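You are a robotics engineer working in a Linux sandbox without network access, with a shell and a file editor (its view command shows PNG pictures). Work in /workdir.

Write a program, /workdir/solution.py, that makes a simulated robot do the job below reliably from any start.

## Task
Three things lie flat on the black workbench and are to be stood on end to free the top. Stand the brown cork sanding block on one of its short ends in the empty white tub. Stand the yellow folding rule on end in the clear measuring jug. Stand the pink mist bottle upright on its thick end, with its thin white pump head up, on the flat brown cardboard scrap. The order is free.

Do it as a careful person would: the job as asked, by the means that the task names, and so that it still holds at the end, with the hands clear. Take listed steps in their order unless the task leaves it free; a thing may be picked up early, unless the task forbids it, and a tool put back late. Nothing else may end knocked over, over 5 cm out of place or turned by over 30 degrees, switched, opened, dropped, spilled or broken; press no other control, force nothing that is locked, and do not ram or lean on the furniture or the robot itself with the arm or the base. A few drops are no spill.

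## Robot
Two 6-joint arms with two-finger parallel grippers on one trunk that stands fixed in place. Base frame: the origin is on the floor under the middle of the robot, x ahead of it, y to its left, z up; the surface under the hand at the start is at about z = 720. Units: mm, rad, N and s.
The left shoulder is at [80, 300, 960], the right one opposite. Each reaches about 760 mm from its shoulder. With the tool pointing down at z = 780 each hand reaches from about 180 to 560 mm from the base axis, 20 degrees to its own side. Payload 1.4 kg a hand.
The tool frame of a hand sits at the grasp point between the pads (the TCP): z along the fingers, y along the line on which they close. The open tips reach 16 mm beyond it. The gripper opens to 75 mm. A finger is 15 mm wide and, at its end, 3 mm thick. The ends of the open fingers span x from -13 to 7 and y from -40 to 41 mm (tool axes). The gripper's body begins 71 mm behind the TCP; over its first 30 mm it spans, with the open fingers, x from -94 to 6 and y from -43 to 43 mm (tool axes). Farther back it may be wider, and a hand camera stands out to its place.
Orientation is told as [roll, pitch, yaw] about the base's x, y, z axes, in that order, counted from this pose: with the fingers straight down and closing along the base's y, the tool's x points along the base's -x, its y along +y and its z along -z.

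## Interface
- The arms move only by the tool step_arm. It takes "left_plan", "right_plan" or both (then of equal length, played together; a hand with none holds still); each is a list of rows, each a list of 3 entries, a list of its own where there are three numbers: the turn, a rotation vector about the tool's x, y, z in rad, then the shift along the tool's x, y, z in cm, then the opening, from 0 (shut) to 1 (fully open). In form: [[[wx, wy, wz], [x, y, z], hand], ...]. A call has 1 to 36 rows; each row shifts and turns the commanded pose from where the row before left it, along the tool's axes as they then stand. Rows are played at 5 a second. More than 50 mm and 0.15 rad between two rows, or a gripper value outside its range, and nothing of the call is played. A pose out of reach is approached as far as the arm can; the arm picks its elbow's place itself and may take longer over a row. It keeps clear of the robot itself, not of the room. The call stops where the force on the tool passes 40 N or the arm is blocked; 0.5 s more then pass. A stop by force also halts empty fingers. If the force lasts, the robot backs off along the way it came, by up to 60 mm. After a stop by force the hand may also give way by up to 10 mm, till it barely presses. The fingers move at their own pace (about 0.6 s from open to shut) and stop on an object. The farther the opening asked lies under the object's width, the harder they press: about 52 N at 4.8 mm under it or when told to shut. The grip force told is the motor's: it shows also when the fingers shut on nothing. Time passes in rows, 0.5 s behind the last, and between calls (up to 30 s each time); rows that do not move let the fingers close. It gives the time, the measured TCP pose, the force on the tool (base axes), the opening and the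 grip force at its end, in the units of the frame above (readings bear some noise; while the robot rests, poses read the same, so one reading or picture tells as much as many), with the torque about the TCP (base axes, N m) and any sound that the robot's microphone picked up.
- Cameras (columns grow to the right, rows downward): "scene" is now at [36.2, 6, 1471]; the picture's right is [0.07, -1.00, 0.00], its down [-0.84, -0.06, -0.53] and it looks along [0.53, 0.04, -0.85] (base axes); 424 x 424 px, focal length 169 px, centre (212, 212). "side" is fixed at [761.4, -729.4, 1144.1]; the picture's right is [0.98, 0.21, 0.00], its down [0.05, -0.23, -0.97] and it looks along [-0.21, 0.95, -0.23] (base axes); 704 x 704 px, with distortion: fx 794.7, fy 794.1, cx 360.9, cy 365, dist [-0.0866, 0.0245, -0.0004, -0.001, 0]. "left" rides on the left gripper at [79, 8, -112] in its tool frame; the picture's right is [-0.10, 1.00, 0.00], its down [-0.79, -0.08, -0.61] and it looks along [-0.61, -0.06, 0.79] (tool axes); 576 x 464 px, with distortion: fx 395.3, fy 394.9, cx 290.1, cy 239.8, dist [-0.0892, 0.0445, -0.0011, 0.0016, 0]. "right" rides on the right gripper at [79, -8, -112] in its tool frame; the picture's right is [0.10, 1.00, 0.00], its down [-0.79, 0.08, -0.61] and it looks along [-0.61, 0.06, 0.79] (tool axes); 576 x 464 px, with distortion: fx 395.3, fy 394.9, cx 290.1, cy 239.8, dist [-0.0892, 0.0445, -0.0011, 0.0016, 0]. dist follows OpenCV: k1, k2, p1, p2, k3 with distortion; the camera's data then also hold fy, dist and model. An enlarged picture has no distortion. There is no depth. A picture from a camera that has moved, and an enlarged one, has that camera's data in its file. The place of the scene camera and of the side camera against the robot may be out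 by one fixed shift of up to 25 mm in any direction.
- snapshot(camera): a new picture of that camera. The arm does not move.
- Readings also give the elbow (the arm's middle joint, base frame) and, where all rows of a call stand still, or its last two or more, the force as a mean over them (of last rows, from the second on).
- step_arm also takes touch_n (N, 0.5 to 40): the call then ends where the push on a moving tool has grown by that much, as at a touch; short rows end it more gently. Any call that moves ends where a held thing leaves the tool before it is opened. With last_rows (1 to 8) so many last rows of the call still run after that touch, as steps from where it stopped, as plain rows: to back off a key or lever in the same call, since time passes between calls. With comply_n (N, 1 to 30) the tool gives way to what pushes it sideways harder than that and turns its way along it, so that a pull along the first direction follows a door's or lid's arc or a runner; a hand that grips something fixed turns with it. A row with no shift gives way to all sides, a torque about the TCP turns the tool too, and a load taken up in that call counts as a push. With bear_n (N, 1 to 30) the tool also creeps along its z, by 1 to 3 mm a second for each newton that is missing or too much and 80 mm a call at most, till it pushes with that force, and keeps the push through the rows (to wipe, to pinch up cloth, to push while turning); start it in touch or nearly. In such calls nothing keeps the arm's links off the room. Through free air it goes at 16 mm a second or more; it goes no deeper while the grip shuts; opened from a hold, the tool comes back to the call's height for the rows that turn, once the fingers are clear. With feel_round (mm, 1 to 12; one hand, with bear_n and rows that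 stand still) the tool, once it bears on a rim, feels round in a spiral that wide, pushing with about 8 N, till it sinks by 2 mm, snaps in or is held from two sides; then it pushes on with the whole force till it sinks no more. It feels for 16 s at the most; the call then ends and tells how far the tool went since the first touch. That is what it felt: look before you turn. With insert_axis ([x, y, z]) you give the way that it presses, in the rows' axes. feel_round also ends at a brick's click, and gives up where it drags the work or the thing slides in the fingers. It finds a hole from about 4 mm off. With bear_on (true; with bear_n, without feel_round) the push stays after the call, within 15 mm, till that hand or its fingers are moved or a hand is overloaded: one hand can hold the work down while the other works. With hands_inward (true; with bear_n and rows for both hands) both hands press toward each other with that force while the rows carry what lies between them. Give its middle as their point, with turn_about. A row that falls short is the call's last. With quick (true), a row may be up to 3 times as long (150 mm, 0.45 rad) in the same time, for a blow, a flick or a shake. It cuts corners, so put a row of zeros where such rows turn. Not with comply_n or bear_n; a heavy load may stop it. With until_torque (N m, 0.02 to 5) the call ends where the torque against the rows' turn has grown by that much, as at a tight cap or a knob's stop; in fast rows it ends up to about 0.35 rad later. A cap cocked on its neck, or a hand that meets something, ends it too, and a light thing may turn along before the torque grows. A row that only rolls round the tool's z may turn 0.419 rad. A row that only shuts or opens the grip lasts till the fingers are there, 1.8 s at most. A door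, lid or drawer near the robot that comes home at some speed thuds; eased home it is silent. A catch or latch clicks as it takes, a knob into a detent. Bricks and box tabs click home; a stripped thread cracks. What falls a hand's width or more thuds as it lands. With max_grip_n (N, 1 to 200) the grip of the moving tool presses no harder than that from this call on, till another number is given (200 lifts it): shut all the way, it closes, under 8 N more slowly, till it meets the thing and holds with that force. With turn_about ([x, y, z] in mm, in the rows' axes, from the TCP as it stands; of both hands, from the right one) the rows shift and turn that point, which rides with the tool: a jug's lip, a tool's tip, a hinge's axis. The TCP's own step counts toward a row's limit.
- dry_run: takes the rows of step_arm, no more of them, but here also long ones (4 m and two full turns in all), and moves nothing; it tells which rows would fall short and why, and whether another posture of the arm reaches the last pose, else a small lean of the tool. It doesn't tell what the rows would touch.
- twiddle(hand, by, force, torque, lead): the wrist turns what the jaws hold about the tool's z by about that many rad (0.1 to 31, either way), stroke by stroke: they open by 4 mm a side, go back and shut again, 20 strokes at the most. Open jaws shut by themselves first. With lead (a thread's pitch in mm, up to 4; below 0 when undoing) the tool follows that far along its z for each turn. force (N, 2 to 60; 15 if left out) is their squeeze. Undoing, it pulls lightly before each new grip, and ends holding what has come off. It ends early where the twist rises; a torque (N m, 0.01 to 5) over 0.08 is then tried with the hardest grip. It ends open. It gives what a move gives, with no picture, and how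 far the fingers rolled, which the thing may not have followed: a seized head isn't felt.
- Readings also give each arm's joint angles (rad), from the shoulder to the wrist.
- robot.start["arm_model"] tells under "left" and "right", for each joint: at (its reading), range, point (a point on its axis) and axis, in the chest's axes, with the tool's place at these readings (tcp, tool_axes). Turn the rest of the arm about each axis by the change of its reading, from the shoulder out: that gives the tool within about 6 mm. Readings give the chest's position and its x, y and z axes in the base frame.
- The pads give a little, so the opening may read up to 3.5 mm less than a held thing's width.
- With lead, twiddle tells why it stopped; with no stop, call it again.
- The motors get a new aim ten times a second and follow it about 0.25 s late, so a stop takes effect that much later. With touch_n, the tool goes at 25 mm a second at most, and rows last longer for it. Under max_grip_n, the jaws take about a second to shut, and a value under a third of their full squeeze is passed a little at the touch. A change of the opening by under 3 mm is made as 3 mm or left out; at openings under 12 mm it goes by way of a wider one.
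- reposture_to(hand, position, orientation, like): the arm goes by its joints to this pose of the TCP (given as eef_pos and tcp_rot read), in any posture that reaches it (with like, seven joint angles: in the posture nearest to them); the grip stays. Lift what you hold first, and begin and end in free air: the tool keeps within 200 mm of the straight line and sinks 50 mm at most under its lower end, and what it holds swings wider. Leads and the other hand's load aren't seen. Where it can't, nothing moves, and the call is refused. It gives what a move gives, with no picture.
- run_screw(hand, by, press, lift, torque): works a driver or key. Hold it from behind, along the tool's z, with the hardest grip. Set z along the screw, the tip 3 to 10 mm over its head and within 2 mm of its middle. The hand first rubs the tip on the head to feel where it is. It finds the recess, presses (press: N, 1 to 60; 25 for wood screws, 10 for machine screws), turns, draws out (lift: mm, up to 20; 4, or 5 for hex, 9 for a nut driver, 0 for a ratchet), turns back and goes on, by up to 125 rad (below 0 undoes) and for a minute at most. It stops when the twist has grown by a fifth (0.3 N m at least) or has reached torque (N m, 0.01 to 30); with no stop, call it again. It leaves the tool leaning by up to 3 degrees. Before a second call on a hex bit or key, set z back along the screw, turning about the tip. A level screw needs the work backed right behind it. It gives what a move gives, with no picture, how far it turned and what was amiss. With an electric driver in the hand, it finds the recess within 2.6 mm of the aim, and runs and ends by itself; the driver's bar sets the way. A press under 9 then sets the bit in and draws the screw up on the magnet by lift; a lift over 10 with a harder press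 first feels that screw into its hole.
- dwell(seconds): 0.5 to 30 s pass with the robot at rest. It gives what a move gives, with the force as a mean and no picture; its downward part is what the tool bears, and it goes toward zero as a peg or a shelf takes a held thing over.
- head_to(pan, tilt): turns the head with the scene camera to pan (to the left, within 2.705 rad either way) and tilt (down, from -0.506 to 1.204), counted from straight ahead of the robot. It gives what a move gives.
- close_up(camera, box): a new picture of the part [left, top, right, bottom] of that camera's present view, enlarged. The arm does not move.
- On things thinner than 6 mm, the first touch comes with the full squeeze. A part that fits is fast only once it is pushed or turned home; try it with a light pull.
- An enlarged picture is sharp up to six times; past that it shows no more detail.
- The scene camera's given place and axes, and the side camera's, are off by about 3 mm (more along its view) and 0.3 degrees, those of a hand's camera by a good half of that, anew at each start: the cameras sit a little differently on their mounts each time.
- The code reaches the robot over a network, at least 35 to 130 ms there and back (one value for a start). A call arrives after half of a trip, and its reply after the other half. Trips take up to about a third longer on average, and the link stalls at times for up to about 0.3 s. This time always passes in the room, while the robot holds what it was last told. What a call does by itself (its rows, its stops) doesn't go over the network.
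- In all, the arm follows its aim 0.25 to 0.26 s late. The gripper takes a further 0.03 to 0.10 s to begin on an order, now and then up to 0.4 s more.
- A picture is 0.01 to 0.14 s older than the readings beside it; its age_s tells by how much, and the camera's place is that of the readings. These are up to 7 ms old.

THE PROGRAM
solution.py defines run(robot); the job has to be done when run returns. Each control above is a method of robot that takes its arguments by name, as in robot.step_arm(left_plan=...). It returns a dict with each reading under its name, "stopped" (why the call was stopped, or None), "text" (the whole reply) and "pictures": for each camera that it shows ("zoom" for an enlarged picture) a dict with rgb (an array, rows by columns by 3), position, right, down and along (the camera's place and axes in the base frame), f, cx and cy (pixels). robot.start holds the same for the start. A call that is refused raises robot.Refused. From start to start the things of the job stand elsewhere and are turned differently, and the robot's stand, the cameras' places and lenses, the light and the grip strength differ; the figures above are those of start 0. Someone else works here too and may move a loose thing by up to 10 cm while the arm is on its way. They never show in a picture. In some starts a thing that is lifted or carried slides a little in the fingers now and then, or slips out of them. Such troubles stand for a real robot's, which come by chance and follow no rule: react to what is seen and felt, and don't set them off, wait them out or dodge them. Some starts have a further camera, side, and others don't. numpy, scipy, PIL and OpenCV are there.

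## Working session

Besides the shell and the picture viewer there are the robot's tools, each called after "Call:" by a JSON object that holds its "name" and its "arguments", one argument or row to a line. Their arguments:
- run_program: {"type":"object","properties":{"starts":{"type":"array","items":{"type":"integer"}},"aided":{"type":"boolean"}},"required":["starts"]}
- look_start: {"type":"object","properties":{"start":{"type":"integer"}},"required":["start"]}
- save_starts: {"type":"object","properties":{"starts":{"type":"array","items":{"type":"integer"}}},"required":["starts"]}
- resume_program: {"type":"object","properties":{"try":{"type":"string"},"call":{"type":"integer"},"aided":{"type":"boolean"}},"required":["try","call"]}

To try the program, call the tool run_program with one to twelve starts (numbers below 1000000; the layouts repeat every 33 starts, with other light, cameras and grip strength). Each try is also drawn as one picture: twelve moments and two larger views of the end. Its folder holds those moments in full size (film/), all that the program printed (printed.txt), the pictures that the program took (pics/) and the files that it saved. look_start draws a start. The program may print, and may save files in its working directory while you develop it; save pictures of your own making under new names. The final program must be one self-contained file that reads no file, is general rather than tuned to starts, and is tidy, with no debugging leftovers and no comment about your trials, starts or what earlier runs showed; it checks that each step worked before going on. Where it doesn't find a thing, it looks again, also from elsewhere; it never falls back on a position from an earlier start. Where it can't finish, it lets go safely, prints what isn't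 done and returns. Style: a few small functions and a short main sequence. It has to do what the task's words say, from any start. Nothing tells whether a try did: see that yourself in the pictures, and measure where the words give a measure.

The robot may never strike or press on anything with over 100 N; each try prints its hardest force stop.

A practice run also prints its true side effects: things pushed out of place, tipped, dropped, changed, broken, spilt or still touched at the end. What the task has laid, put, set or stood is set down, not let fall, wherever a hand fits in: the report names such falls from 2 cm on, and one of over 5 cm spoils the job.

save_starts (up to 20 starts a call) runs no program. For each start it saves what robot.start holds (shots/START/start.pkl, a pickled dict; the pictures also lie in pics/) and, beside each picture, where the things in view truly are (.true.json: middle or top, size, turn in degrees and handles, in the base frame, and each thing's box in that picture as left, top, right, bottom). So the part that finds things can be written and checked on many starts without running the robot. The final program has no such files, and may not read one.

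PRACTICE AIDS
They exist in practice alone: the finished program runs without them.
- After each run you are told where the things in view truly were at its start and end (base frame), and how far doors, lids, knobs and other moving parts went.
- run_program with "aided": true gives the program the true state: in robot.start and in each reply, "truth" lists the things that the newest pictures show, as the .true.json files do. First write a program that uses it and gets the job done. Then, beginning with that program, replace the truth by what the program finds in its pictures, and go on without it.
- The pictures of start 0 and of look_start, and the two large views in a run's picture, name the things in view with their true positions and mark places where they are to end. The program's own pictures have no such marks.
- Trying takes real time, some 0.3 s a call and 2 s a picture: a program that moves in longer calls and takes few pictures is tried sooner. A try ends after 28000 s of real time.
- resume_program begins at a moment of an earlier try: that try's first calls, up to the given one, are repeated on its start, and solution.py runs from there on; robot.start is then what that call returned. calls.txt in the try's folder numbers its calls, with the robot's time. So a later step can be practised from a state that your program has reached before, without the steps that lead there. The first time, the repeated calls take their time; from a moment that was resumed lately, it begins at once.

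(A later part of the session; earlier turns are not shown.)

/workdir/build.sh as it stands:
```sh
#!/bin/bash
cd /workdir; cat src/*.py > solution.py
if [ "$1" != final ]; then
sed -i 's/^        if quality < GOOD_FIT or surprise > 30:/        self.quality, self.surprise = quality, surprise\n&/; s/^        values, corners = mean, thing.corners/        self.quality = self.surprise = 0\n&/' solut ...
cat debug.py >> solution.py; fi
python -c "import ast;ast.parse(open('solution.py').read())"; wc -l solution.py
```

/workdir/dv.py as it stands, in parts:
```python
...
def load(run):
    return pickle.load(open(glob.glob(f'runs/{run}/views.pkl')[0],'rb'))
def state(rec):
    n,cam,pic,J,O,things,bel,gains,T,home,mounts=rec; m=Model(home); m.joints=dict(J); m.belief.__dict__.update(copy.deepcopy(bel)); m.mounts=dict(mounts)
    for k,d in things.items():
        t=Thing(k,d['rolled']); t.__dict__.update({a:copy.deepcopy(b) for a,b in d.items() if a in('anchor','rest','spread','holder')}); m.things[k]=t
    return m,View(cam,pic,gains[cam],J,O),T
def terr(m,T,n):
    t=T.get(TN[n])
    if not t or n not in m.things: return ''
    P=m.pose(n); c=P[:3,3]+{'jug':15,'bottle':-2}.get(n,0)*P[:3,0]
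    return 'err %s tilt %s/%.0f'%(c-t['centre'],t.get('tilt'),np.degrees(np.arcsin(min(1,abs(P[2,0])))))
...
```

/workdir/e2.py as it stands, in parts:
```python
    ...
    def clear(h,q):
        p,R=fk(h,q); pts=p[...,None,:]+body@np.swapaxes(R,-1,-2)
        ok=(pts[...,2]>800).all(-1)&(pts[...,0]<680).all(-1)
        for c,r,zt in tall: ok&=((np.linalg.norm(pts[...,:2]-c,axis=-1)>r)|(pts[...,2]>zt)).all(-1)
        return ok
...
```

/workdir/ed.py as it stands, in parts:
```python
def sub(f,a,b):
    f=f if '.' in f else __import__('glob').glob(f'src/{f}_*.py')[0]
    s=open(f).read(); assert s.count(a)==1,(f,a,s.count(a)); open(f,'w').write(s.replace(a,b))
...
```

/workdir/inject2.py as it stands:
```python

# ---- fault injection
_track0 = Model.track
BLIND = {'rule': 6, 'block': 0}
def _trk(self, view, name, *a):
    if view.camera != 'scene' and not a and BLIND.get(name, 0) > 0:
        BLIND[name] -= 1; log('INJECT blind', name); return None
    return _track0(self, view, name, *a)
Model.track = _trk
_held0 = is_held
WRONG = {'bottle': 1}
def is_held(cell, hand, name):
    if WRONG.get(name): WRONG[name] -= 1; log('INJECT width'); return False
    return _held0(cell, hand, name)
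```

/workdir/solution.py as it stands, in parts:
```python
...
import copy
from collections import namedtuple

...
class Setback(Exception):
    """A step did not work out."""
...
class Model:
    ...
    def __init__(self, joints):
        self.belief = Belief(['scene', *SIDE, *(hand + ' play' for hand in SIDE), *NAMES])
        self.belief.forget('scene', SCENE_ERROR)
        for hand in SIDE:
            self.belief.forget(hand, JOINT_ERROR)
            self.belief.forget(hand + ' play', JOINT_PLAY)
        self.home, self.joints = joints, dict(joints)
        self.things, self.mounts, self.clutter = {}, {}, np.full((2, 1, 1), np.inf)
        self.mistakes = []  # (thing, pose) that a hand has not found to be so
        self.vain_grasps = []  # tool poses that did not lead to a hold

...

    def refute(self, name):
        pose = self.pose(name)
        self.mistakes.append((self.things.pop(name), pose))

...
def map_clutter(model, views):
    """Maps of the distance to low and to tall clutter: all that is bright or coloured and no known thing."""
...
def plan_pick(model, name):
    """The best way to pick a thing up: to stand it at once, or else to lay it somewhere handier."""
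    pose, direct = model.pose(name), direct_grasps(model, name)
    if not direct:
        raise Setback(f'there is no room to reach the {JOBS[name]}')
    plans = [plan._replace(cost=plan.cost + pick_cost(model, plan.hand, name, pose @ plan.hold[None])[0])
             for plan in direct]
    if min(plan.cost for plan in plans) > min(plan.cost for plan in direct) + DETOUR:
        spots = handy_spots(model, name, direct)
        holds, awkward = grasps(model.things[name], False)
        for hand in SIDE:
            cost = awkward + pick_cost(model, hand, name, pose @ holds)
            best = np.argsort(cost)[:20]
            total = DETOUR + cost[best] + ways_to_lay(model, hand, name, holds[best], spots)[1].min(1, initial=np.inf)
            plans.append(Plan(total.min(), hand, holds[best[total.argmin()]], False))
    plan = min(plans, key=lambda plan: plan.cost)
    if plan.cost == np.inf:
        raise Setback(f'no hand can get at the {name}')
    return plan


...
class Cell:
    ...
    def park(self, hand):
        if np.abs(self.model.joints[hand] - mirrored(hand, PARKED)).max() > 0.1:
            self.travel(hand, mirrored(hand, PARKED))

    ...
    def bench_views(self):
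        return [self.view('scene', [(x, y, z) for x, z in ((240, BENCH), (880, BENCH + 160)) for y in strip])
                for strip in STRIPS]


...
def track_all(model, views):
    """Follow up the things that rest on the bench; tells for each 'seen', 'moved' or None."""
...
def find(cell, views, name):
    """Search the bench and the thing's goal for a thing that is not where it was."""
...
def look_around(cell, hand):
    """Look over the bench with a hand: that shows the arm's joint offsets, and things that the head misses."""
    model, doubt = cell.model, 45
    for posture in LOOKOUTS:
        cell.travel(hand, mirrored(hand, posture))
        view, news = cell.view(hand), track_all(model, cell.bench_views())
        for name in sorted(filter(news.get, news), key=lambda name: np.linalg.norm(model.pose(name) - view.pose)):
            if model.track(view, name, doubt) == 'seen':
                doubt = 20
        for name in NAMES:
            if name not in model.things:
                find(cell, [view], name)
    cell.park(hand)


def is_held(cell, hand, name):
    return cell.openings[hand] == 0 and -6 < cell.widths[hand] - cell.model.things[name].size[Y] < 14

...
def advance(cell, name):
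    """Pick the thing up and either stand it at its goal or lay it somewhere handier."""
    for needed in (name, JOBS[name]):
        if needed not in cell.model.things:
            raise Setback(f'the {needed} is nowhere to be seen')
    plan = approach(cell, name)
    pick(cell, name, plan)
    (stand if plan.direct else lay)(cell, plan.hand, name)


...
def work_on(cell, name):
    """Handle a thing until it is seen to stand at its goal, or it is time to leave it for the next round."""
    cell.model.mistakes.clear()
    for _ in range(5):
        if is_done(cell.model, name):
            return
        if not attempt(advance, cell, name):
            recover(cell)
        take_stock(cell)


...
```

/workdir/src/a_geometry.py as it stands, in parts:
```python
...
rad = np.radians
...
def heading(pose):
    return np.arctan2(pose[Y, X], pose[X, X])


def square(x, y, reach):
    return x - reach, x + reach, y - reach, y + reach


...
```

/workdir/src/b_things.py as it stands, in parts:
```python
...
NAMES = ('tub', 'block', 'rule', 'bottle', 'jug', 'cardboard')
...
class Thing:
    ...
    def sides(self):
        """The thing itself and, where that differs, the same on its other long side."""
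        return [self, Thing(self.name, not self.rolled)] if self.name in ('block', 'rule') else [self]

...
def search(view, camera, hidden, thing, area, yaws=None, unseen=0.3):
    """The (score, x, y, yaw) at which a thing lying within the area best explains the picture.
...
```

```bash
cd /workdir && ls runs | tail -4 && grep -v "glide\|  try" runs/025_start150/log.txt | cut -c1-200 | head -90
```

```text
024_start150
025_start1003
025_start146
025_start150
[2 p1] slit -0.2
[6 p2] slit -0.5
[15 p8] fit left jug NO q0.41 s1 err [-8.2  1.8  0.5] tilt 0/0 
[15 p8] fit left jug NO q0.41 s1 err [-8.2  1.8  0.5] tilt 0/0 
[20 p11] calib left [-0.3  0.1 -0.2 -1.8 -1.7 -2.5] [0.5 0.4 0.6 0.8 0.3 0.6] err [-3.7  1.5 -0. ] tilt 0/0
[29 p17] calib right [0.1 0.1 0.1 1.8 0.4 2.4] [0.4 0.4 0.6 0.8 0.3 0.6] err [-1.6 -1.1 -0.1] tilt 0/0
[29 p17] PLAN block right fetch a-15 b5 u-19 c1.78 [ 567.4 -153.1]
[34 p20] track right block seen q0.99 s2 err [-0.7  0.1 -0.1] tilt 0/0
[36 p21] track right block seen q0.93 s6 err [-0.9  0.8 -0.1] tilt 0/0
[42 p22] grip block width 62.4
[51 p28] carry end [526.  -66.5 745.4] q [ 27.  28.  49.  57. -14.  70.] fix [2.  0.8 0.6]
[59 p28] descend 1.2 lag z [0.7 4.4 3.9 2.9 2.8 5.1 8.6] xy [3 3 3 3 2 2 2] F [1.2, -0.1, 1.1] err [-1.1  1.6  1.4] tilt 1/0
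[67 p32] PLAN block right direct a25 b0 u-48 c0.50 [538.5 -78.1]
[71 p35] track right block seen q0.99 s2 err [-1.2  1.   0. ] tilt 0/0
[73 p36] track right block seen q0.98 s2 err [-1.4  1.1  0. ] tilt 0/0
[79 p37] grip block width 61.0
[88 p43] carry end [ 732.2 -147.   833.6] q [13. 27. 51.  1. -1. -3.] fix [-2.2 -4.1  1.6]
[103 p43] descend 0.5 lag z [-4.6 -6.7  3.8  1.2  1.3  0.3 -0.   1.2 -0.4  0.6 -0.3  0.5  2.7  6.2] xy [1 2 0 0 0 0 0 0 0 0 0 1 1 2] F [-0.1, 0.2, 1.1] err [ 0.2  1.5 -0.2] tilt 90/89
[112 p48] fit scene block ok q1.00 s1 err [ 0.4  3.  -0.1] tilt 90/89 
[112 p48] PLAN rule left fetch a15 b-20 u50 c2.12 [673.  329.9]
[117 p51] INJECT blind rule
[119 p52] INJECT blind rule
[119 p52] SETBACK the rule is not under the hand
[125 p55] fit scene block ok q1.00 s1 err [ 0.3  3.  -0.1] tilt 90/89 
[126 p56] find rule 0.9679508978358004 err [ 3.7  7.  -8.5] tilt 0/0
[126 p56] SETBACK no hand can get at the rule
[129 p59] fit scene block ok q1.00 s1 err [ 0.4  3.  -0.2] tilt 90/89 
[129 p59] SETBACK no hand can get at the rule
[132 p62] fit scene block ok q0.97 s1 err [ 0.4  3.  -0.3] tilt 90/89 
[132 p62] SETBACK no hand can get at the rule
[135 p65] fit scene block ok q1.00 s1 err [ 0.6  3.  -0.3] tilt 90/89 
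[135 p65] SETBACK no hand can get at the rule
[138 p68] fit scene block ok q1.00 s1 err [ 0.7  3.  -0.4] tilt 90/89 
[138 p68] PLAN bottle right direct a25 b0 u-21 c0.29 [ 398.7 -102.8]
[143 p71] track right bottle seen q0.94 s4 err [-1.6  0.  -0. ] tilt 90/0
[145 p72] track right bottle seen q0.94 s1 err [-1.6  0.  -0. ] tilt 90/0
[153 p73] INJECT width
[154 p73] SETBACK the fingers have not closed on the bottle
[160 p76] fit scene block ok q1.00 s1 err [ 0.3  3.5 -0.5] tilt 90/89 
[161 p77] find bottle 0 
[165 p80] fit left jug NO q0.43 s1 err [-1.   3.3  0.6] tilt 0/0 
[165 p80] fit left jug NO q0.43 s1 err [-1.   3.3  0.6] tilt 0/0 
[166 p81] find bottle 0.9986338331633561 err [-1.8  0.9 -0. ] tilt 90/0
[171 p84] calib left [-0.6  0.3 -0.1 -1.6 -1.6 -3. ] [0.4 0.4 0.5 0.7 0.2 0.5] err [ 0.2  3.6 -0.5] tilt 90/89
[171 p84] PLAN bottle right direct a30 b0 u-22 c1.04 [ 402.5 -100.9]
[177 p87] track right bottle seen q0.97 s2 err [-1.6  0.3 -0. ] tilt 90/0
[179 p88] track right bottle seen q0.86 s1 err [-1.6  0.3 -0. ] tilt 90/0
[185 p89] grip bottle width 34.2
[194 p95] carry end [423.1  78.3 797.2] q [ 50.  50. 105. -26. -12.   4.] fix [ 2.1 -0.4  0.5]
[201 p95] descend 2.9 lag z [-0.8 -1.5 -0.8 -1.6  2.3  5.7] xy [2 3 3 3 2 2] F [1.6, 1.0, -0.5] err [-5.6  1.7  2.1] tilt 1/89
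[210 p100] fit scene block ok q1.00 s1 err [ 0.3  3.8 -0.6] tilt 90/89 
[211 p101] fit scene bottle ok q0.90 s0 err [-3.3  1.6  0. ] tilt 0/90 
[211 p101] SETBACK no hand can get at the rule
[215 p104] fit scene block ok q1.00 s1 err [ 0.4  3.8 -0.6] tilt 90/89 
[216 p105] fit scene bottle ok q0.90 s0 err [-3.4  1.6  0. ] tilt 0/90 
[216 p105] SETBACK no hand can get at the rule
[219 p108] fit scene block ok q1.00 s1 err [ 0.4  3.8 -0.7] tilt 90/89 
[220 p109] fit scene bottle ok q0.90 s0 err [-3.4  1.6  0. ] tilt 0/90 
[220 p109] SETBACK no hand can get at the rule
[223 p112] fit scene block ok q1.00 s1 err [ 0.5  3.7 -0.7] tilt 90/89 
[224 p113] fit scene bottle ok q0.90 s0 err [-3.4  1.6  0. ] tilt 0/90 
[224 p113] SETBACK no hand can get at the rule
[227 p116] fit scene block ok q1.00 s1 err [ 0.6  3.7 -0.8] tilt 90/89 
[228 p117] fit scene bottle ok q0.90 s0 err [-3.4  1.6  0. ] tilt 0/90 
[228 p117] SETBACK no hand can get at the rule
[231 p120] fit scene block ok q1.00 s1 err [ 0.7  3.7 -0.9] tilt 90/89 
[232 p121] fit scene bottle ok q0.90 s0 err [-3.4  1.6  0. ] tilt 0/90 
[232 p121] SETBACK no hand can get at the rule
[235 p124] fit scene block ok q1.00 s1 err [ 0.8  3.7 -0.9] tilt 90/89 
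[236 p125] fit scene bottle ok q0.90 s0 err [-3.4  1.6  0. ] tilt 0/90 
[236 p125] SETBACK no hand can get at the rule
[239 p128] fit scene block ok q1.00 s1 err [ 0.9  3.7 -1. ] tilt 90/89 
[240 p129] fit scene bottle ok q0.90 s0 err [-3.4  1.6  0.1] tilt 0/90 
[240 p129] SETBACK no hand can get at the rule
[243 p132] fit scene block ok q1.00 s1 err [ 1.   3.7 -1. ] tilt 90/89 
[244 p133] fit scene bottle ok q0.90 s0 err [-3.4  1.6  0.1] tilt 0/90 
[244 p133] SETBACK no hand can get at the rule
[247 p136] fit scene block ok q1.00 s1 err [ 1.   3.6 -1.1] tilt 90/89 
[248 p137] fit scene bottle ok q0.90 s0 err [-3.4  1.6  0.1] tilt 0/90 
[248 p137] SETBACK no hand can get at the rule
[251 p140] fit scene block ok q1.00 s1 err [ 1.1  3.6 -1.1] tilt 90/89 
[252 p141] fit scene bottle ok q0.90 s0 err [-3.4  1.6  0.1] tilt 0/90 
[252 p141] END {'sanding block': ([740.0, -148.0, 779.0], 90), 'small tub': ([742.0, -147.0, 770.0], 0), 'folding rule': ([677.0, 326.0, 737.0], 0), 'measuring jug': ([669.0, 47.0, 792.0], 0), 'mist b
```

```bash
cd /workdir && grep -v "glide\|  try" runs/025_start146/log.txt | cut -c1-200 | sed -n 15,140p
```

```text
[81 p37] SETBACK the rule is not under the hand
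[87 p40] fit scene block ok q0.97 s0 err [ 3.5 -4.3 -0.3] tilt 90/84 
[88 p41] find rule 0.8124756693978736 err [ 10.9   4.2 -10. ] tilt 0/6
[88 p41] PLAN rule left fetch a-30 b-5 u41 c2.21 [578.9 418.2]
[93 p44] INJECT blind rule
[95 p45] INJECT blind rule
[95 p45] SETBACK the rule is not under the hand
[101 p48] fit scene block ok q0.93 s0 err [ 4.  -4.4 -0.4] tilt 90/84 
[102 p49] find rule 0 
[108 p53] find rule 0 
[113 p57] find rule 0 
[115 p57] calib left [ 0.1 -0.1  0.3  2.8 -0.4  2.7] [0.3 0.3 0.4 0.5 0.2 0.3] err [ 3.7 -4.2 -0.4] tilt 90/84
[120 p61] find rule 0 
[125 p65] find rule 0 
[126 p65] calib right [ 0.3  0.   0.4  3.  -1.9  2.1] [0.4 0.4 0.5 0.7 0.2 0.6] err [ 4.  -4.1 -0.4] tilt 90/84
[126 p65] SETBACK the rule is nowhere to be seen
[129 p68] fit scene block ok q0.93 s0 err [ 4.1 -4.1 -0.4] tilt 90/84 
[130 p69] find rule 0 
[136 p73] find rule 0 
[141 p77] find rule 0 
[143 p77] calib left [ 0.1 -0.1  0.4  2.8 -0.4  2.7] [0.3 0.3 0.4 0.5 0.2 0.3] err [ 4.  -3.9 -0.4] tilt 90/84
[148 p81] find rule 0 
[153 p85] find rule 0 
[154 p85] calib right [ 0.4 -0.   0.5  2.9 -1.9  2.1] [0.4 0.4 0.5 0.7 0.2 0.5] err [ 4.1 -3.9 -0.4] tilt 90/84
[154 p85] SETBACK the rule is nowhere to be seen
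[157 p88] fit scene block ok q0.93 s0 err [ 4.3 -3.9 -0.5] tilt 90/84 
[158 p89] find rule 0 
[164 p93] find rule 0 
[169 p97] find rule 0 
[171 p97] calib left [ 0.1 -0.1  0.4  2.7 -0.4  2.7] [0.3 0.3 0.4 0.4 0.2 0.3] err [ 4.2 -3.9 -0.5] tilt 90/84
[176 p101] find rule 0 
[181 p105] find rule 0 
[182 p105] calib right [ 0.4 -0.   0.6  2.9 -2.   2.2] [0.4 0.4 0.5 0.7 0.2 0.5] err [ 4.2 -4.  -0.5] tilt 90/84
[182 p105] SETBACK the rule is nowhere to be seen
[185 p108] fit scene block ok q0.97 s0 err [ 4.5 -4.  -0.6] tilt 90/83 
[186 p109] find rule 0 
[192 p113] find rule 0 
[197 p117] find rule 0 
[199 p117] calib left [ 0.1 -0.1  0.4  2.7 -0.4  2.7] [0.2 0.3 0.4 0.4 0.2 0.3] err [ 4.4 -3.9 -0.6] tilt 90/83
[204 p121] find rule 0 
[209 p125] find rule 0 
[210 p125] calib right [ 0.5 -0.   0.6  2.8 -1.9  2.2] [0.4 0.4 0.5 0.7 0.2 0.5] err [ 4.5 -3.9 -0.6] tilt 90/83
[210 p125] PLAN bottle right direct a25 b0 u-30 c1.21 [400.6  -3.2]
[215 p128] track right bottle seen q0.87 s5 err [ 0.8 -0.9 -0.3] tilt 90/0
[215 p128] PLAN bottle left fetch a0 b0 u0 c1.30 [400.8  -2.9]
[222 p131] track left bottle seen q1.00 s2 err [ 0.8 -0.9 -0.2] tilt 90/0
[224 p132] track left bottle seen q1.00 s8 err [ 0.6 -1.1 -0.2] tilt 90/0
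[230 p133] INJECT width
[231 p133] SETBACK the fingers have not closed on the bottle
[239 p136] fit scene block ok q0.96 s0 err [ 4.6 -3.5 -0.6] tilt 90/83 
[240 p137] find rule 0.9971896502012495 err [ 1.  -1.5 -0. ] tilt 0/0
[241 p138] find bottle 0 
[246 p142] find bottle 0.9984539947586132 err [ 1.  -1.4  0. ] tilt 90/0
[251 p145] calib left [ 0.2  0.   0.5  2.8 -0.4  2.7] [0.2 0.3 0.4 0.4 0.1 0.3] err [ 4.6 -3.5 -0.6] tilt 90/83
[251 p145] PLAN bottle right fetch a-5 b5 u-1 c1.60 [399.9  -3.4]
[256 p148] track right bottle seen q1.00 s2 err [ 0.7 -1.4 -0. ] tilt 90/0
[258 p149] track right bottle seen q0.91 s2 err [ 0.7 -1.4  0. ] tilt 90/0
[264 p150] grip bottle width 35.0
[273 p156] carry end [ 379.8 -203.2  742.2] q [ 21.  56. 104.  38.   8. -71.] fix [-1.  -0.7  0.3]
[281 p156] descend 0.4 lag z [-0.1 -0.6 -0.1  0.1  0.7  4.3  7.4] xy [1 1 1 1 1 1 1] F [0.2, -0.6, 1.4] err [ 0.5 -1.8 -0.5] tilt 90/0
[289 p161] fit scene block ok q0.96 s0 err [ 4.8 -3.5 -0.7] tilt 90/83 
[289 p161] PLAN bottle right direct a30 b0 u-22 c0.10 [ 379.7 -200.9]
[294 p164] track right bottle seen q0.94 s3 err [-0.4 -1.5  0. ] tilt 90/0
[296 p165] track right bottle seen q0.89 s3 err [-0.6 -1.4  0.1] tilt 90/0
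[302 p166] grip bottle width 34.3
[311 p172] carry end [429.6 169.7 798.8] q [ 53.  41.  85. -18.   2.  -2.] fix [3.  1.9 4.8]
[319 p172] descend 1.0 lag z [-1.4 -2.8 -3.3 -3.   0.9  4.5  8.1] xy [2 2 2 2 1 1 4] F [-1.7, -2.5, 2.2] err [3.2 0.2 1.3] tilt 2/89
[328 p177] fit scene block ok q0.93 s0 err [ 4.8 -3.2 -0.7] tilt 90/83 
[329 p178] fit scene bottle ok q0.91 s0 err [ 1.2 -0.5  0. ] tilt 0/90 
[329 p178] PLAN rule left fetch a-5 b0 u-48 c1.45 [569.7 413.2]
[334 p181] INJECT blind rule
[336 p182] INJECT blind rule
[336 p182] SETBACK the rule is not under the hand
[343 p185] fit scene block ok q0.93 s0 err [ 4.9 -3.1 -0.8] tilt 90/83 
[344 p186] find rule 0.8031506027566403 err [ 5.4  1.1 -8.2] tilt 0/8
[345 p187] fit scene bottle ok q0.92 s0 err [ 1.1 -0.6  0. ] tilt 0/90 
[345 p187] PLAN rule left fetch a-35 b0 u88 c2.17 [573.4 415.1]
[350 p190] fit scene rule NO q0.58 s18 err [ 5.4  1.  -8.2] tilt 0/8 rolled
[350 p190] fit scene rule NO q0.58 s18 err [ 5.4  1.  -8.2] tilt 0/8 rolled
[350 p190] track left rule None q0.00 s0 err [  6.4   2.5 -10.8] tilt 0/10
[352 p191] fit left rule NO q0.92 s49 err [  6.4   2.5 -10.8] tilt 0/10 rolled
[352 p191] track left rule None q0.92 s49 err [  6.4   2.5 -10.8] tilt 0/10
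[352 p191] SETBACK the rule is not under the hand
[358 p194] fit scene block ok q0.96 s0 err [ 5.  -3.2 -0.9] tilt 90/83 
[359 p195] find rule 0 
[360 p196] fit scene bottle ok q0.92 s0 err [ 1.1 -0.6  0. ] tilt 0/90 
[366 p200] find rule 0 
[371 p204] find rule 0 
[373 p204] calib left [ 0.2  0.1  0.6  2.7 -0.4  2.7] [0.2 0.3 0.4 0.4 0.1 0.2] err [ 5.  -3.1 -0.9] tilt 90/83
[378 p208] find rule 0 
[383 p212] find rule 0 
[384 p212] calib right [ 0.3 -0.1 -0.2  3.6 -1.9  2.2] [0.2 0.3 0.4 0.4 0.1 0.3] err [ 4.8 -3.3 -0.9] tilt 90/83
[384 p212] SETBACK the rule is nowhere to be seen
[387 p215] fit scene block ok q0.96 s0 err [ 4.9 -3.3 -0.9] tilt 90/83 
[388 p216] find rule 0 
[389 p217] fit scene bottle ok q0.92 s0 err [ 1.  -0.6  0. ] tilt 0/90 
[395 p221] find rule 0 
[400 p225] find rule 0 
[402 p225] calib left [ 0.1  0.1  0.6  2.7 -0.4  2.7] [0.2 0.3 0.4 0.4 0.1 0.2] err [ 4.9 -3.3 -0.9] tilt 90/83
[407 p229] find rule 0 
[412 p233] find rule 0 
[413 p233] calib right [ 0.3 -0.1 -0.2  3.7 -1.9  2.1] [0.2 0.3 0.4 0.4 0.1 0.3] err [ 4.9 -3.2 -0.9] tilt 90/83
[413 p233] SETBACK the rule is nowhere to be seen
[416 p236] fit scene block ok q0.96 s0 err [ 5.  -3.2 -1. ] tilt 90/83 
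[417 p237] find rule 0 
[418 p238] fit scene bottle ok q0.92 s0 err [ 1.  -0.6  0.1] tilt 0/90 
[424 p242] find rule 0 
[429 p246] find rule 0 
[431 p246] calib left [ 0.1  0.1  0.6  2.7 -0.4  2.7] [0.2 0.3 0.4 0.4 0.1 0.2] err [ 5.  -3.1 -1. ] tilt 90/83
[436 p250] find rule 0 
[441 p254] find rule 0 
[442 p254] calib right [ 0.3 -0.1 -0.2  3.6 -1.9  2.1] [0.2 0.3 0.3 0.4 0.1 0.3] err [ 5.  -3.1 -1. ] tilt 90/83
[442 p254] SETBACK the rule is nowhere to be seen
[445 p257] fit scene block ok q0.96 s0 err [ 5.1 -3.1 -1. ] tilt 90/82 
[446 p258] find rule 0 
[447 p259] fit scene bottle ok q0.92 s0 err [ 1.  -0.6  0.1] tilt 0/90 
[453 p263] find rule 0 
[458 p267] find rule 0 
[460 p267] calib left [ 0.1  0.1  0.6  2.7 -0.4  2.7] [0.2 0.3 0.4 0.4 0.1 0.2] err [ 5.1 -3.1 -1. ] tilt 90/82
[465 p271] find rule 0 
[470 p275] find rule 0 
[471 p275] calib right [ 0.3 -0.1 -0.2  3.6 -1.9  2.1] [0.2 0.3 0.3 0.4 0.1 0.3] err [ 5.1 -3.  -1. ] tilt 90/82
[471 p275] SETBACK the rule is nowhere to be seen
[474 p278] fit scene block ok q0.96 s0 err [ 5.2 -3.  -1.1] tilt 90/82 
[475 p279] find rule 0.99831569631148 err [ 1.4 -1.3 -0. ] tilt 0/0
[476 p280] fit scene bottle ok q0.92 s0 err [ 0.9 -0.6  0.1] tilt 0/90 
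```

```bash
cd /workdir && cat rp.py dv.py | head -80; cat t_load2.py | head -40
```

```text
# replay pictures of a final-build run
from dv import *
import json
def pic(run,name):
    f=glob.glob(f'runs/{run}/pics/{name}*.json')[0]; p=json.load(open(f)); p={k:(np.array(v) if isinstance(v,list) else v) for k,v in p.items()}
    p['rgb']=cv2.imread(f[:-5]+'.png')[:,:,::-1].copy(); return p
if __name__=='__main__':
    run=sys.argv[1]; J={h:mirrored(h,PARKED) for h in SIDE}; m=Model(J); ps=[pic(run,a) for a in sys.argv[2:]]; g=colour_gains('scene',ps[0]['rgb']); print(g)
    views=[View('scene',p,g,J,{h:75 for h in SIDE}) for p in ps]
    for n in NAMES:
        for k,v in enumerate(views):
            for th in Thing(n).sides(): print(n,k,th.rolled,np.round(search(v,m.camera(v),m.hidden(v),th,WORK_AREA),2).tolist())
        print('->',m.choose(list(lying_guesses(m,views,n))), m.pose(n)[:3,3] if n in m.things else None)
    sheet([draw(m,v) for v in views],2,(700,700))
import sys,time,pickle,glob
exec(''.join(open(f).read() for f in sorted(glob.glob('src/[a-f]_*.py'))).replace('        if quality < GOOD_FIT or surprise','        self.quality, self.surprise = quality, surprise\n        if quality < GOOD_FIT or surprise').replace('        values, corners = mean, thing.corners','        self.quality = self.surprise = 0\n        values, corners = mean, thing.corners'))
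np.set_printoptions(suppress=True,linewidth=200,precision=1)
TN={'block':'sanding block','tub':'small tub','rule':'folding rule','jug':'measuring jug','bottle':'mist bottle','cardboard':'cardboard scrap'}
def load(run):
    return pickle.load(open(glob.glob(f'runs/{run}/views.pkl')[0],'rb'))
def state(rec):
    n,cam,pic,J,O,things,bel,gains,T,home,mounts=rec; m=Model(home); m.joints=dict(J); m.belief.__dict__.update(copy.deepcopy(bel)); m.mounts=dict(mounts)
    for k,d in things.items():
        t=Thing(k,d['rolled']); t.__dict__.update({a:copy.deepcopy(b) for a,b in d.items() if a in('anchor','rest','spread','holder')}); m.things[k]=t
    return m,View(cam,pic,gains[cam],J,O),T
def terr(m,T,n):
    t=T.get(TN[n])
    if not t or n not in m.things: return ''
    P=m.pose(n); c=P[:3,3]+{'jug':15,'bottle':-2}.get(n,0)*P[:3,0]
    return 'err %s tilt %s/%.0f'%(c-t['centre'],t.get('tilt'),np.degrees(np.arcsin(min(1,abs(P[2,0])))))
def draw(m,v,im=None,col=(0,255,0)):
    im=v.picture['rgb'].copy() if im is None else im
    for n,t in m.things.items():
        uv=v.project(m.camera(v),apply(m.pose(n),t.corners)); uv=uv[np.isfinite(uv).all(1)]
        if len(uv)>3: cv2.polylines(im,[cv2.convexHull(((np.clip(uv,-9999,9999)-0.5)*16).astype(np.int32))],True,col,1,cv2.LINE_AA,4)
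    return im
def sheet(ims,cols=3,size=(480,400)):
    out=[]
    for im in ims:
        k=min(size[0]/im.shape[1],size[1]/im.shape[0]); im=cv2.resize(im,None,fx=k,fy=k,interpolation=cv2.INTER_AREA)
        out.append(np.pad(im,((0,size[1]-im.shape[0]),(0,size[0]-im.shape[1]),(0,0))))
    cols=min(cols,len(out))
    while len(out)%cols: out.append(0*out[0])
    cv2.imwrite('m.png',np.vstack([np.hstack(out[k:k+cols]) for k in range(0,len(out),cols)])[:,:,::-1])
if __name__=='__main__':
    ims=[]
    for a in sys.argv[1:]:
        if '_' in a: V=load(a); continue
        m,v,T=state(V[int(a)-1])
        if v.camera!='scene' and v.camera not in m.mounts: im=v.picture['rgb'].copy()
        else:
            im=draw(m,v); h=m.hidden(v,NAMES)
            cv2.drawContours(im,cv2.findContours(h.astype(np.uint8),cv2.RETR_LIST,cv2.CHAIN_APPROX_SIMPLE)[0],-1,(255,0,0),1)
        cv2.putText(im,a,(5,20),0,0.7,(255,255,255),2); ims.append(im)
    sheet(ims)
from dv import *
import os
exec(os.environ.get('PATCH',''))
src=open('t_load.py').read(); exec(src[src.index('class Fake'):src.index('tot=0')])
fit=Model.fit
def f2(self,view,name,*a):
    r=fit(self,view,name,*a); 
    d=difference(np.linalg.inv(HB),np.linalg.inv(self.hold(name)))
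    print('%s q%.2f s%.0f sw%.0f'%(view.camera[0],self.quality,self.surprise,np.degrees(difference(HB,self.hold(name))[4])),end=' ' if view.camera!='scene' else ' | '); return r
Model.fit=f2
ims=[]
for a in sys.argv[1:]:
    if '_' in a: V=load(a); run=a; continue
    i=int(a)-1; (n,h),=[(n,d['holder']) for n,d in V[i][5].items() if d['holder']]
    m,v1,T=state(V[i]); _,v2,T=state(V[i+1]); HB=m.hold(n); print(run,a,terr(m,T,n)); im=draw(m,v1,col=(255,0,0))
    look_at_load(Fake(m,v1,v2),h,n); print('\n  ->',terr(m,T,n)); ims.append(draw(m,v1,im))
sheet(ims)
```

```bash
cd /workdir && cat > t_146.py <<'E'
from dv import *
V=load('025_start146')
for i in (189,190):
    m,v,T=state(V[i]); name='rule'
    thing,pose=m.things[name],m.pose(name); print(v.camera,terr(m,T,name),thing.rolled)
    camera,hidden=m.camera(v),m.hidden(v,NAMES); x,y,yaw=*pose[:2,3],heading(pose)
    print('here',np.round(search(v,camera,hidden,thing,square(x,y,12),yaw+rad([-6,-3,0,3,6]),0.1),2).tolist())
    for s in thing.sides(): print(s.rolled,np.round(search(v,camera,hidden,s,square(x,y,130)),2).tolist())
E
python t_146.py; python dv.py 025_start146 186 190 191
```

```text
scene err [ 5.4  1.1 -8.2] tilt 0/8 True
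here [0.68, 576.45, 413.06, 0.66]
True [0.68, 573.45, 415.06, 0.67]
False [1.0, 568.45, 415.06, 0.67]
left err [  6.4   2.5 -10.8] tilt 0/10 True
here [0.0, 0.0, 0.0, 0.0]
True [0.44, 659.43, 511.47, 0.74]
False [0.57, 629.43, 471.47, 0.74]
```

View /workdir/m.png

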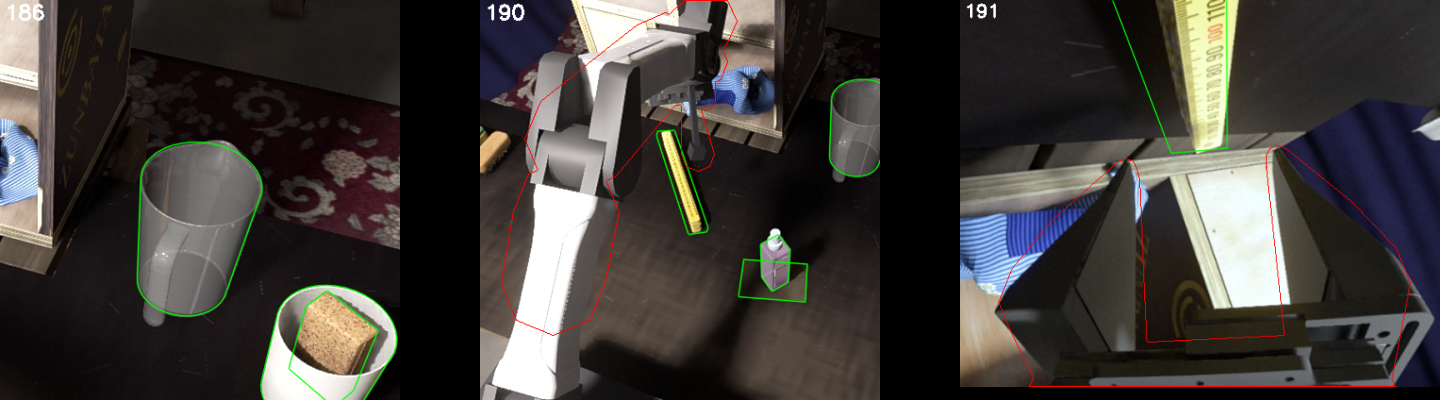

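```bash
cd /workdir && cat ed.py && python - <<'E'
from ed import *
sub('f',"""        if needed not in cell.model.things:
            raise Setback""","""        if needed not in cell.model.things:
            cell.model.mistakes.clear()  # all else has been tried: what was ruled out gets another chance
            raise Setback""")
sub('f',"""    cell.model.mistakes.clear()
    for _ in range(5):""","""    for _ in range(6):""")
sub('d',"""    if plan.cost == np.inf:
        raise Setback(f'no hand""","""    if plan.cost == np.inf:
        model.refute(name)
        raise Setback(f'no hand""")
sub('c',"""    def refute(self, name):
""","""    def refute(self, name):
        \"\"\"Drop a belief that has led nowhere, so that the next search comes up with another.\"\"\"
""")
sub('c',"""        self.mistakes = []  # (thing, pose) that a hand has not found to be so""","""        self.mistakes = []  # refuted beliefs: (thing, pose)""")
E
grep -n "mistakes\|refute" src/*.py; ./build.sh && cat inject2.py >> solution.py
```

```text
def sub(f,a,b):
    f=f if '.' in f else __import__('glob').glob(f'src/{f}_*.py')[0]
    s=open(f).read(); assert s.count(a)==1,(f,a,s.count(a)); open(f,'w').write(s.replace(a,b))
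def span(f,a,z,b):
    f=f if '.' in f else __import__('glob').glob(f'src/{f}_*.py')[0]
    s=open(f).read(); assert s.count(a)==1,(f,a,s.count(a)); i=s.index(a); j=s.index(z,i+1) if z else len(s); open(f,'w').write(s[:i]+b+s[j:])
src/c_belief.py:67:        self.mistakes = []  # refuted beliefs: (thing, pose)
src/c_belief.py:104:    def refute(self, name):
src/c_belief.py:107:        self.mistakes.append((self.things.pop(name), pose))
src/d_room.py:181:        model.refute(name)
src/f_steps.py:18:            wrong = [thing.hull(pose) for other, pose in model.mistakes
src/f_steps.py:148:        model.refute(name)
src/f_steps.py:169:        model.refute(name)
src/f_steps.py:292:            cell.model.mistakes.clear()  # all else has been tried: what was ruled out gets another chance
1384 solution.py
```

Call:
{"name": "run_program", "arguments": {
  "starts": [146,150],
  "aided": true
}}

```text
start 146: the program ran to its end; ended at 502 s after 348 calls; force stops 0; side effects: none; picture: runs/026_start146/film.png
truly, at the start (base frame, mm): sanding block middle [500.0, 16.0, 735.0], turned 92.0 degrees; small tub middle [651.0, -41.0, 770.0], turned -90.0 degrees; folding rule middle [568.0, 414.0, 737.0], turned -140.0 degrees; measuring jug middle [735.0, 123.0, 792.0], turned 174.0 degrees; mist bottle middle [400.0, -4.0, 737.0], turned 0.0 degrees; cardboard scrap middle [432.0, 175.0, 722.0], turned 106.0 degrees; lid middle [495.0, -390.0, 768.0], turned -90.0 degrees; waxing sponge middle [500.0, -290.0, 735.0]; body butter jar middle [495.0, -390.0, 745.0], turned -90.0 degrees; tin of wax middle [505.0, -180.0, 740.0], turned -90.0 degrees; lid middle [495.0, -500.0, 864.0], turned -90.0 degrees; hair spray can middle [495.0, -500.0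, 797.0], turned -90.0 degrees; comb middle [585.0, -290.0, 722.0], turned -85.0 degrees; mist button middle [400.0, -86.0, 737.0], slid to -0.0 (shut 0.0, open 5.0); pump head middle [400.0, -18.0, 737.0], turned 0.0 degrees; spray cleaner trigger middle [675.0, -200.0, 900.0], turned to -0.0 degrees (shut 0.0, open 20.0)
truly, at the end (base frame, mm): sanding block middle [654.0, -43.0, 779.0], turned -102.0 degrees; small tub middle [651.0, -41.0, 770.0], turned -90.0 degrees; folding rule middle [757.0, 120.0, 841.0], turned 160.0 degrees; measuring jug middle [735.0, 123.0, 792.0], turned 174.0 degrees; mist bottle middle [427.0, 177.0, 778.0], turned 133.0 degrees; cardboard scrap middle [432.0, 175.0, 722.0], turned 106.0 degrees; lid middle [495.0, -500.0, 864.0], turned -90.0 degrees; hair spray can middle [495.0, -500.0, 797.0], turned -90.0 degrees; lid middle [495.0, -390.0, 768.0], turned -90.0 degrees; body butter jar middle [495.0, -390.0, 745.0], turned -90.0 degrees; mist button middle [427.0, 177.0, 860.0], slid to -0.0 (shut 0.0, open 5.0); pump head middle [427.0, 177.0, 792.0], turned 133.0 degrees; lid middle [585.0, -515.0, 794.0], turned -90.0 degrees; waxing sponge middle [500.0, -290.0, 735.0]; oil dropper bottle middle [585.0, -515.0, 760.0], turned -90.0 degrees
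truly, parts that move: mist button slides from 0 (shut) to 5 (open) mm: -0 at the start, -0 to -0 on the way, -0 at the end; spray cleaner trigger turns from 0 (shut) to 20 (open) degrees: -0 at the start, -0 to -0 on the way, -0 at the end; plywood drawer slides from 0 (shut) to 190 (open) mm: 0 at the start, 0 to 0 on the way, 0 at the end
advance: the rule is not under the hand
advance: the rule is not under the hand
advance: the rule is nowhere to be seen
advance: the rule is not under the hand
advance: the rule is not under the hand
advance: the rule is nowhere to be seen
advance: the fingers have not closed on the bottle

start 150: the program ran to its end; ended at 706 s after 470 calls; force stops 0; side effects: none; picture: runs/026_start150/film.png
truly, at the start (base frame, mm): sanding block middle [569.0, -152.0, 735.0], turned -167.0 degrees; small tub middle [742.0, -147.0, 770.0], turned 46.0 degrees; folding rule middle [677.0, 326.0, 737.0], turned 112.0 degrees; measuring jug middle [669.0, 47.0, 792.0], turned -170.0 degrees; mist bottle middle [400.0, -104.0, 737.0], turned 0.0 degrees; cardboard scrap middle [431.0, 82.0, 722.0], turned -52.0 degrees; tin of wax middle [505.0, -280.0, 740.0], turned -90.0 degrees; mist button middle [400.0, -186.0, 737.0], slid to -0.0 (shut 0.0, open 5.0); waxing sponge middle [500.0, -390.0, 735.0]; pump head middle [400.0, -118.0, 737.0], turned 0.0 degrees; lid middle [495.0, -490.0, 768.0], turned -90.0 degrees; body butter jar middle [495.0, -490.0, 745.0], turned -90.0 degrees; comb middle [585.0, -390.0, 722.0], turned -85.0 degrees; spray cleaner trigger middle [675.0, -300.0, 900.0], turned to -0.0 degrees (shut 0.0, open 20.0); spray cleaner middle [680.0, -330.0, 832.0], turned -80.0 degrees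; hair spray can middle [495.0, -600.0, 797.0], turned -90.0 degrees
truly, at the end (base frame, mm): sanding block middle [744.0, -147.0, 779.0], turned 19.0 degrees; small tub middle [742.0, -147.0, 770.0], turned 46.0 degrees; folding rule middle [677.0, 326.0, 737.0], turned 112.0 degrees; measuring jug middle [669.0, 47.0, 792.0], turned -170.0 degrees; mist bottle middle [434.0, 84.0, 778.0], turned 117.0 degrees; cardboard scrap middle [431.0, 82.0, 722.0], turned -52.0 degrees; lid middle [495.0, -600.0, 864.0], turned -90.0 degrees; lid middle [495.0, -490.0, 768.0], turned -90.0 degrees; hair spray can middle [495.0, -600.0, 797.0], turned -90.0 degrees; body butter jar middle [495.0, -490.0, 745.0], turned -90.0 degrees; waxing sponge middle [500.0, -390.0, 735.0]; small scrubbing brush middle [495.0, 693.0, 737.0], turned 2.0 degrees; lid middle [585.0, -615.0, 794.0], turned -90.0 degrees; tin of wax middle [505.0, -280.0, 740.0], turned -90.0 degrees; oil dropper bottle middle [585.0, -615.0, 760.0], turned -90.0 degrees
truly, parts that move: mist button slides from 0 (shut) to 5 (open) mm: -0 at the start, -0 to -0 on the way, -0 at the end; spray cleaner trigger turns from 0 (shut) to 20 (open) degrees: -0 at the start, -0 to -0 on the way, -0 at the end; plywood drawer slides from 0 (shut) to 190 (open) mm: 0 at the start, 0 to 0 on the way, 0 at the end
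advance: the rule is not under the hand
advance: no hand can get at the rule
advance: no hand can get at the rule
advance: no hand can get at the rule
advance: no hand can get at the rule
advance: no hand can get at the rule
advance: the fingers have not closed on the bottle
advance: the rule is not under the hand
advance: no hand can get at the rule
advance: no hand can get at the rule
advance: no hand can get at the rule
advance: no hand can get at the rule
advance: no hand can get at the rule
advance: no hand can get at the rule
advance: no hand can get at the rule
advance: no hand can get at the rule
advance: no hand can get at the rule
advance: no hand can get at the rule
advance: no hand can get at the rule
Not done: the rule does not stand at the jug.
```

```bash
cd /workdir && grep -v "glide\|  try\|fit scene b" runs/026_start150/log.txt | cut -c1-200 | sed -n 18,120p
```

```text
[107 p43] descend -0.5 lag z [-0.5  2.   4.6  0.4  1.4 -2.7  0.9  1.9 -1.7  1.   0.8 -0.9  2.6  6.1] xy [1 1 2 1 0 0 1 0 1 0 1 1 1 1] F [-4.9, -1.0, 2.1] err [ 0.1  2.9 -0.1] tilt 90/89
[116 p48] PLAN rule left fetch a15 b-20 u50 c2.12 [672.8 329.6]
[121 p51] INJECT blind rule
[123 p52] INJECT blind rule
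[123 p52] SETBACK the rule is not under the hand
[130 p56] find rule 0.9677334860317037 err [ 3.6  6.6 -8.5] tilt 0/0
[130 p56] SETBACK no hand can get at the rule
[134 p60] find rule 0 
[138 p63] fit left jug NO q0.41 s1 err [-1.   2.3  0.6] tilt 0/0 
[138 p63] fit left jug NO q0.41 s1 err [-1.   2.3  0.6] tilt 0/0 
[139 p64] find rule 0.8816507558016511 err [ 27.4 -76.7  -0.5] tilt 0/1
[144 p67] calib left [-0.4  0.1 -0.2 -1.8 -1.7 -2.9] [0.4 0.4 0.5 0.7 0.2 0.5] err [ 0.2  2.7 -0.2] tilt 90/89
[144 p67] SETBACK no hand can get at the rule
[148 p71] find rule 0 
[152 p74] fit left jug NO q0.37 s1 err [-1.1  2.2  0.6] tilt 0/0 
[152 p74] fit left jug NO q0.37 s1 err [-1.1  2.2  0.6] tilt 0/0 
[153 p75] find rule 0.9692329339573567 err [  8.3 -31.3  -0.1] tilt 0/1
[158 p78] calib left [-0.5  0.1 -0.1 -1.8 -1.6 -3. ] [0.4 0.4 0.5 0.7 0.2 0.5] err [ 0.2  2.8 -0.3] tilt 90/89
[158 p78] SETBACK no hand can get at the rule
[162 p82] find rule 0 
[166 p85] fit left jug NO q0.44 s0 err [-1.2  2.2  0.7] tilt 0/0 
[166 p85] fit left jug NO q0.44 s0 err [-1.2  2.2  0.7] tilt 0/0 
[167 p86] find rule 0.9391016506887842 err [ 18.4 -55.9  -0. ] tilt 0/0
[172 p89] calib left [-0.6  0.  -0.1 -1.8 -1.6 -3. ] [0.4 0.4 0.5 0.7 0.2 0.5] err [ 0.1  2.9 -0.4] tilt 90/89
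[172 p89] SETBACK no hand can get at the rule
[176 p93] find rule 0 
[180 p96] fit left jug NO q0.41 s0 err [-1.4  2.3  0.7] tilt 0/0 
[180 p96] fit left jug NO q0.41 s0 err [-1.4  2.3  0.7] tilt 0/0 
[181 p97] find rule 0.965694722823071 err [  37.6 -101.7   -0.5] tilt 0/1
[186 p100] calib left [-0.6 -0.  -0.1 -1.9 -1.6 -3.1] [0.4 0.3 0.5 0.7 0.2 0.5] err [ 0.2  2.9 -0.4] tilt 90/89
[186 p100] SETBACK no hand can get at the rule
[190 p104] find rule 0 
[194 p107] fit left jug NO q0.44 s0 err [-1.4  2.3  0.7] tilt 0/0 
[194 p107] fit left jug NO q0.44 s0 err [-1.4  2.3  0.7] tilt 0/0 
[195 p108] find rule 0.9346954006548636 err [  37.7 -101.6   -0.5] tilt 0/1
[200 p111] calib left [-0.7 -0.  -0.1 -2.  -1.6 -3.2] [0.4 0.3 0.5 0.6 0.2 0.4] err [ 0.2  3.  -0.5] tilt 90/89
[200 p111] PLAN bottle right direct a25 b0 u-21 c0.35 [ 398.7 -103.1]
[205 p114] track scene rule moved q1.00 s0 err [-4.5  2.9 -0. ] tilt 0/0
[205 p114] track right bottle seen q0.94 s5 err [-1.6 -0.4 -0.1] tilt 90/0
[205 p114] PLAN bottle right direct a30 b0 u-22 c0.26 [ 398.4 -102.4]
[209 p117] track right bottle seen q0.94 s3 err [-1.5 -0.6 -0.1] tilt 90/0
[211 p118] track right bottle seen q0.89 s1 err [-1.6 -0.6 -0.1] tilt 90/0
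[220 p119] INJECT width
[221 p119] SETBACK the fingers have not closed on the bottle
[228 p123] find bottle 0 
[232 p126] fit left jug NO q0.36 s1 err [-1.8  2.6  0.8] tilt 0/0 
[232 p126] fit left jug NO q0.38 s1 err [-1.8  2.6  0.8] tilt 0/0 
[233 p127] find bottle 0.9656652559253412 err [-1.4  0.4 -0. ] tilt 90/0
[238 p130] calib left [-0.8  0.  -0.  -2.  -1.5 -3.3] [0.4 0.3 0.5 0.6 0.2 0.4] err [-0.2  3.3 -0.6] tilt 90/89
[238 p130] PLAN bottle right direct a25 b0 u-21 c0.88 [ 399.8 -102.1]
[244 p133] track right bottle seen q0.94 s3 err [-1.3  0.2  0. ] tilt 90/0
[246 p134] track right bottle seen q0.94 s1 err [-1.3  0.2  0. ] tilt 90/0
[252 p135] grip bottle width 34.2
[261 p141] carry end [422.2  77.9 800.3] q [ 54.  49. 105. -31. -24.  10.] fix [ 4.  -0.4  1.3]
[269 p141] descend 0.8 lag z [-3.4 -4.7 -4.  -3.3  0.4  4.5  8.5] xy [3 4 4 3 0 3 4] F [-1.8, -3.6, 1.9] err [-4.5  0.8  0.2] tilt 2/89
[279 p147] PLAN rule left fetch a-30 b20 u53 c2.15 [672.3 329.6]
[284 p150] INJECT blind rule
[286 p151] INJECT blind rule
[286 p151] SETBACK the rule is not under the hand
[294 p155] find rule 0 
[299 p159] fit left jug NO q0.40 s1 err [-1.9  2.9  0.8] tilt 0/0 
[299 p159] fit left jug NO q0.40 s1 err [-1.9  2.9  0.8] tilt 0/0 
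[300 p160] find rule 0.9992713575348884 err [  4.4 -25.7   0.1] tilt 0/1
[305 p163] calib left [-0.9  0.   0.  -2.  -1.5 -3.4] [0.3 0.3 0.5 0.6 0.2 0.4] err [-0.2  3.8 -0.7] tilt 90/89
[305 p163] SETBACK no hand can get at the rule
[309 p167] find rule 0 
[314 p171] fit left jug NO q0.39 s1 err [-2.   3.   0.8] tilt 0/0 
[314 p171] fit left jug NO q0.39 s1 err [-2.   3.   0.8] tilt 0/0 
[315 p172] find rule 0.9023879699961909 err [  37.1 -101.9   -0.6] tilt 0/1
[320 p175] calib left [-1.   0.   0.  -2.  -1.5 -3.5] [0.3 0.3 0.5 0.6 0.2 0.4] err [-0.1  3.8 -0.8] tilt 90/89
[320 p175] SETBACK no hand can get at the rule
[324 p179] find rule 0 
[329 p183] fit left jug NO q0.41 s1 err [-2.   3.   0.9] tilt 0/0 
[329 p183] fit left jug NO q0.41 s1 err [-2.   3.   0.9] tilt 0/0 
[330 p184] find rule 0.9423046238612726 err [  7.4 -31.2  -0.5] tilt 0/0
[335 p187] calib left [-1.  -0.   0.  -2.1 -1.5 -3.5] [0.3 0.3 0.5 0.6 0.1 0.4] err [-0.1  3.8 -0.8] tilt 90/89
[335 p187] SETBACK no hand can get at the rule
[339 p191] find rule 0 
[344 p195] fit left jug NO q0.41 s1 err [-2.   3.   0.9] tilt 0/0 
[344 p195] fit left jug NO q0.41 s1 err [-2.   3.   0.9] tilt 0/0 
[345 p196] find rule 0.9430293852890475 err [  5.9 -30.4   0.7] tilt 0/2
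[350 p199] calib left [-1.  -0.1  0.  -2.1 -1.4 -3.5] [0.3 0.3 0.5 0.6 0.1 0.4] err [-0.   3.8 -0.9] tilt 90/89
[350 p199] SETBACK no hand can get at the rule
[354 p203] find rule 0 
[359 p207] fit left jug NO q0.41 s0 err [-2.1  3.   0.9] tilt 0/0 
[359 p207] fit left jug NO q0.39 s1 err [-2.1  3.   0.9] tilt 0/0 
[360 p208] find rule 0.9437335263331272 err [-2.9 -9.9  1.1] tilt 0/2
[365 p211] calib left [-1.  -0.1  0.  -2.1 -1.4 -3.6] [0.3 0.3 0.5 0.6 0.1 0.4] err [-0.   3.8 -0.9] tilt 90/89
[365 p211] SETBACK no hand can get at the rule
[369 p215] find rule 0 
[374 p219] fit left jug NO q0.39 s0 err [-2.2  3.   0.9] tilt 0/0 
[374 p219] fit left jug NO q0.39 s0 err [-2.2  3.   0.9] tilt 0/0 
[375 p220] find rule 0.9430953452792089 err [  5.8 -30.3   0.6] tilt 0/1
[380 p223] calib left [-1.1 -0.1  0.1 -2.2 -1.4 -3.6] [0.3 0.3 0.5 0.6 0.1 0.4] err [ 0.   3.8 -1. ] tilt 90/89
[380 p223] SETBACK no hand can get at the rule
[384 p227] find rule 0 
[389 p231] fit left jug NO q0.39 s1 err [-2.2  3.   0.9] tilt 0/0 
[389 p231] fit left jug NO q0.39 s1 err [-2.2  3.   0.9] tilt 0/0 
[390 p232] find rule 0.9176592736745224 err [  5.8 -30.2   0.6] tilt 0/1
[395 p235] calib left [-1.1 -0.1  0.1 -2.2 -1.4 -3.7] [0.3 0.3 0.5 0.6 0.1 0.4] err [ 0.1  3.9 -1.1] tilt 90/89
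[395 p235] SETBACK no hand can get at the rule
[399 p239] find rule 0 
[404 p243] fit left jug NO q0.45 s1 err [-2.3  3.1  1. ] tilt 0/0 
```

```bash
cd /workdir && python - <<'E'
from ed import *
sub('f',"""                find(cell, [view], name)
    cell.park(hand)
""","""                find(cell, [view], name)
    cell.park(hand)
    views = cell.bench_views()
    track_all(model, views)
    model.clutter = map_clutter(model, views)
""")
sub('c',"""        self.mistakes = []  # refuted beliefs: (thing, pose)""","""        self.mistakes = deque(maxlen=2)  # the latest refuted beliefs: (thing, pose)""")
sub('a',"from collections import namedtuple","from collections import deque, namedtuple")
E
./build.sh && cat inject2.py >> solution.py
```

```text
1387 solution.py
```

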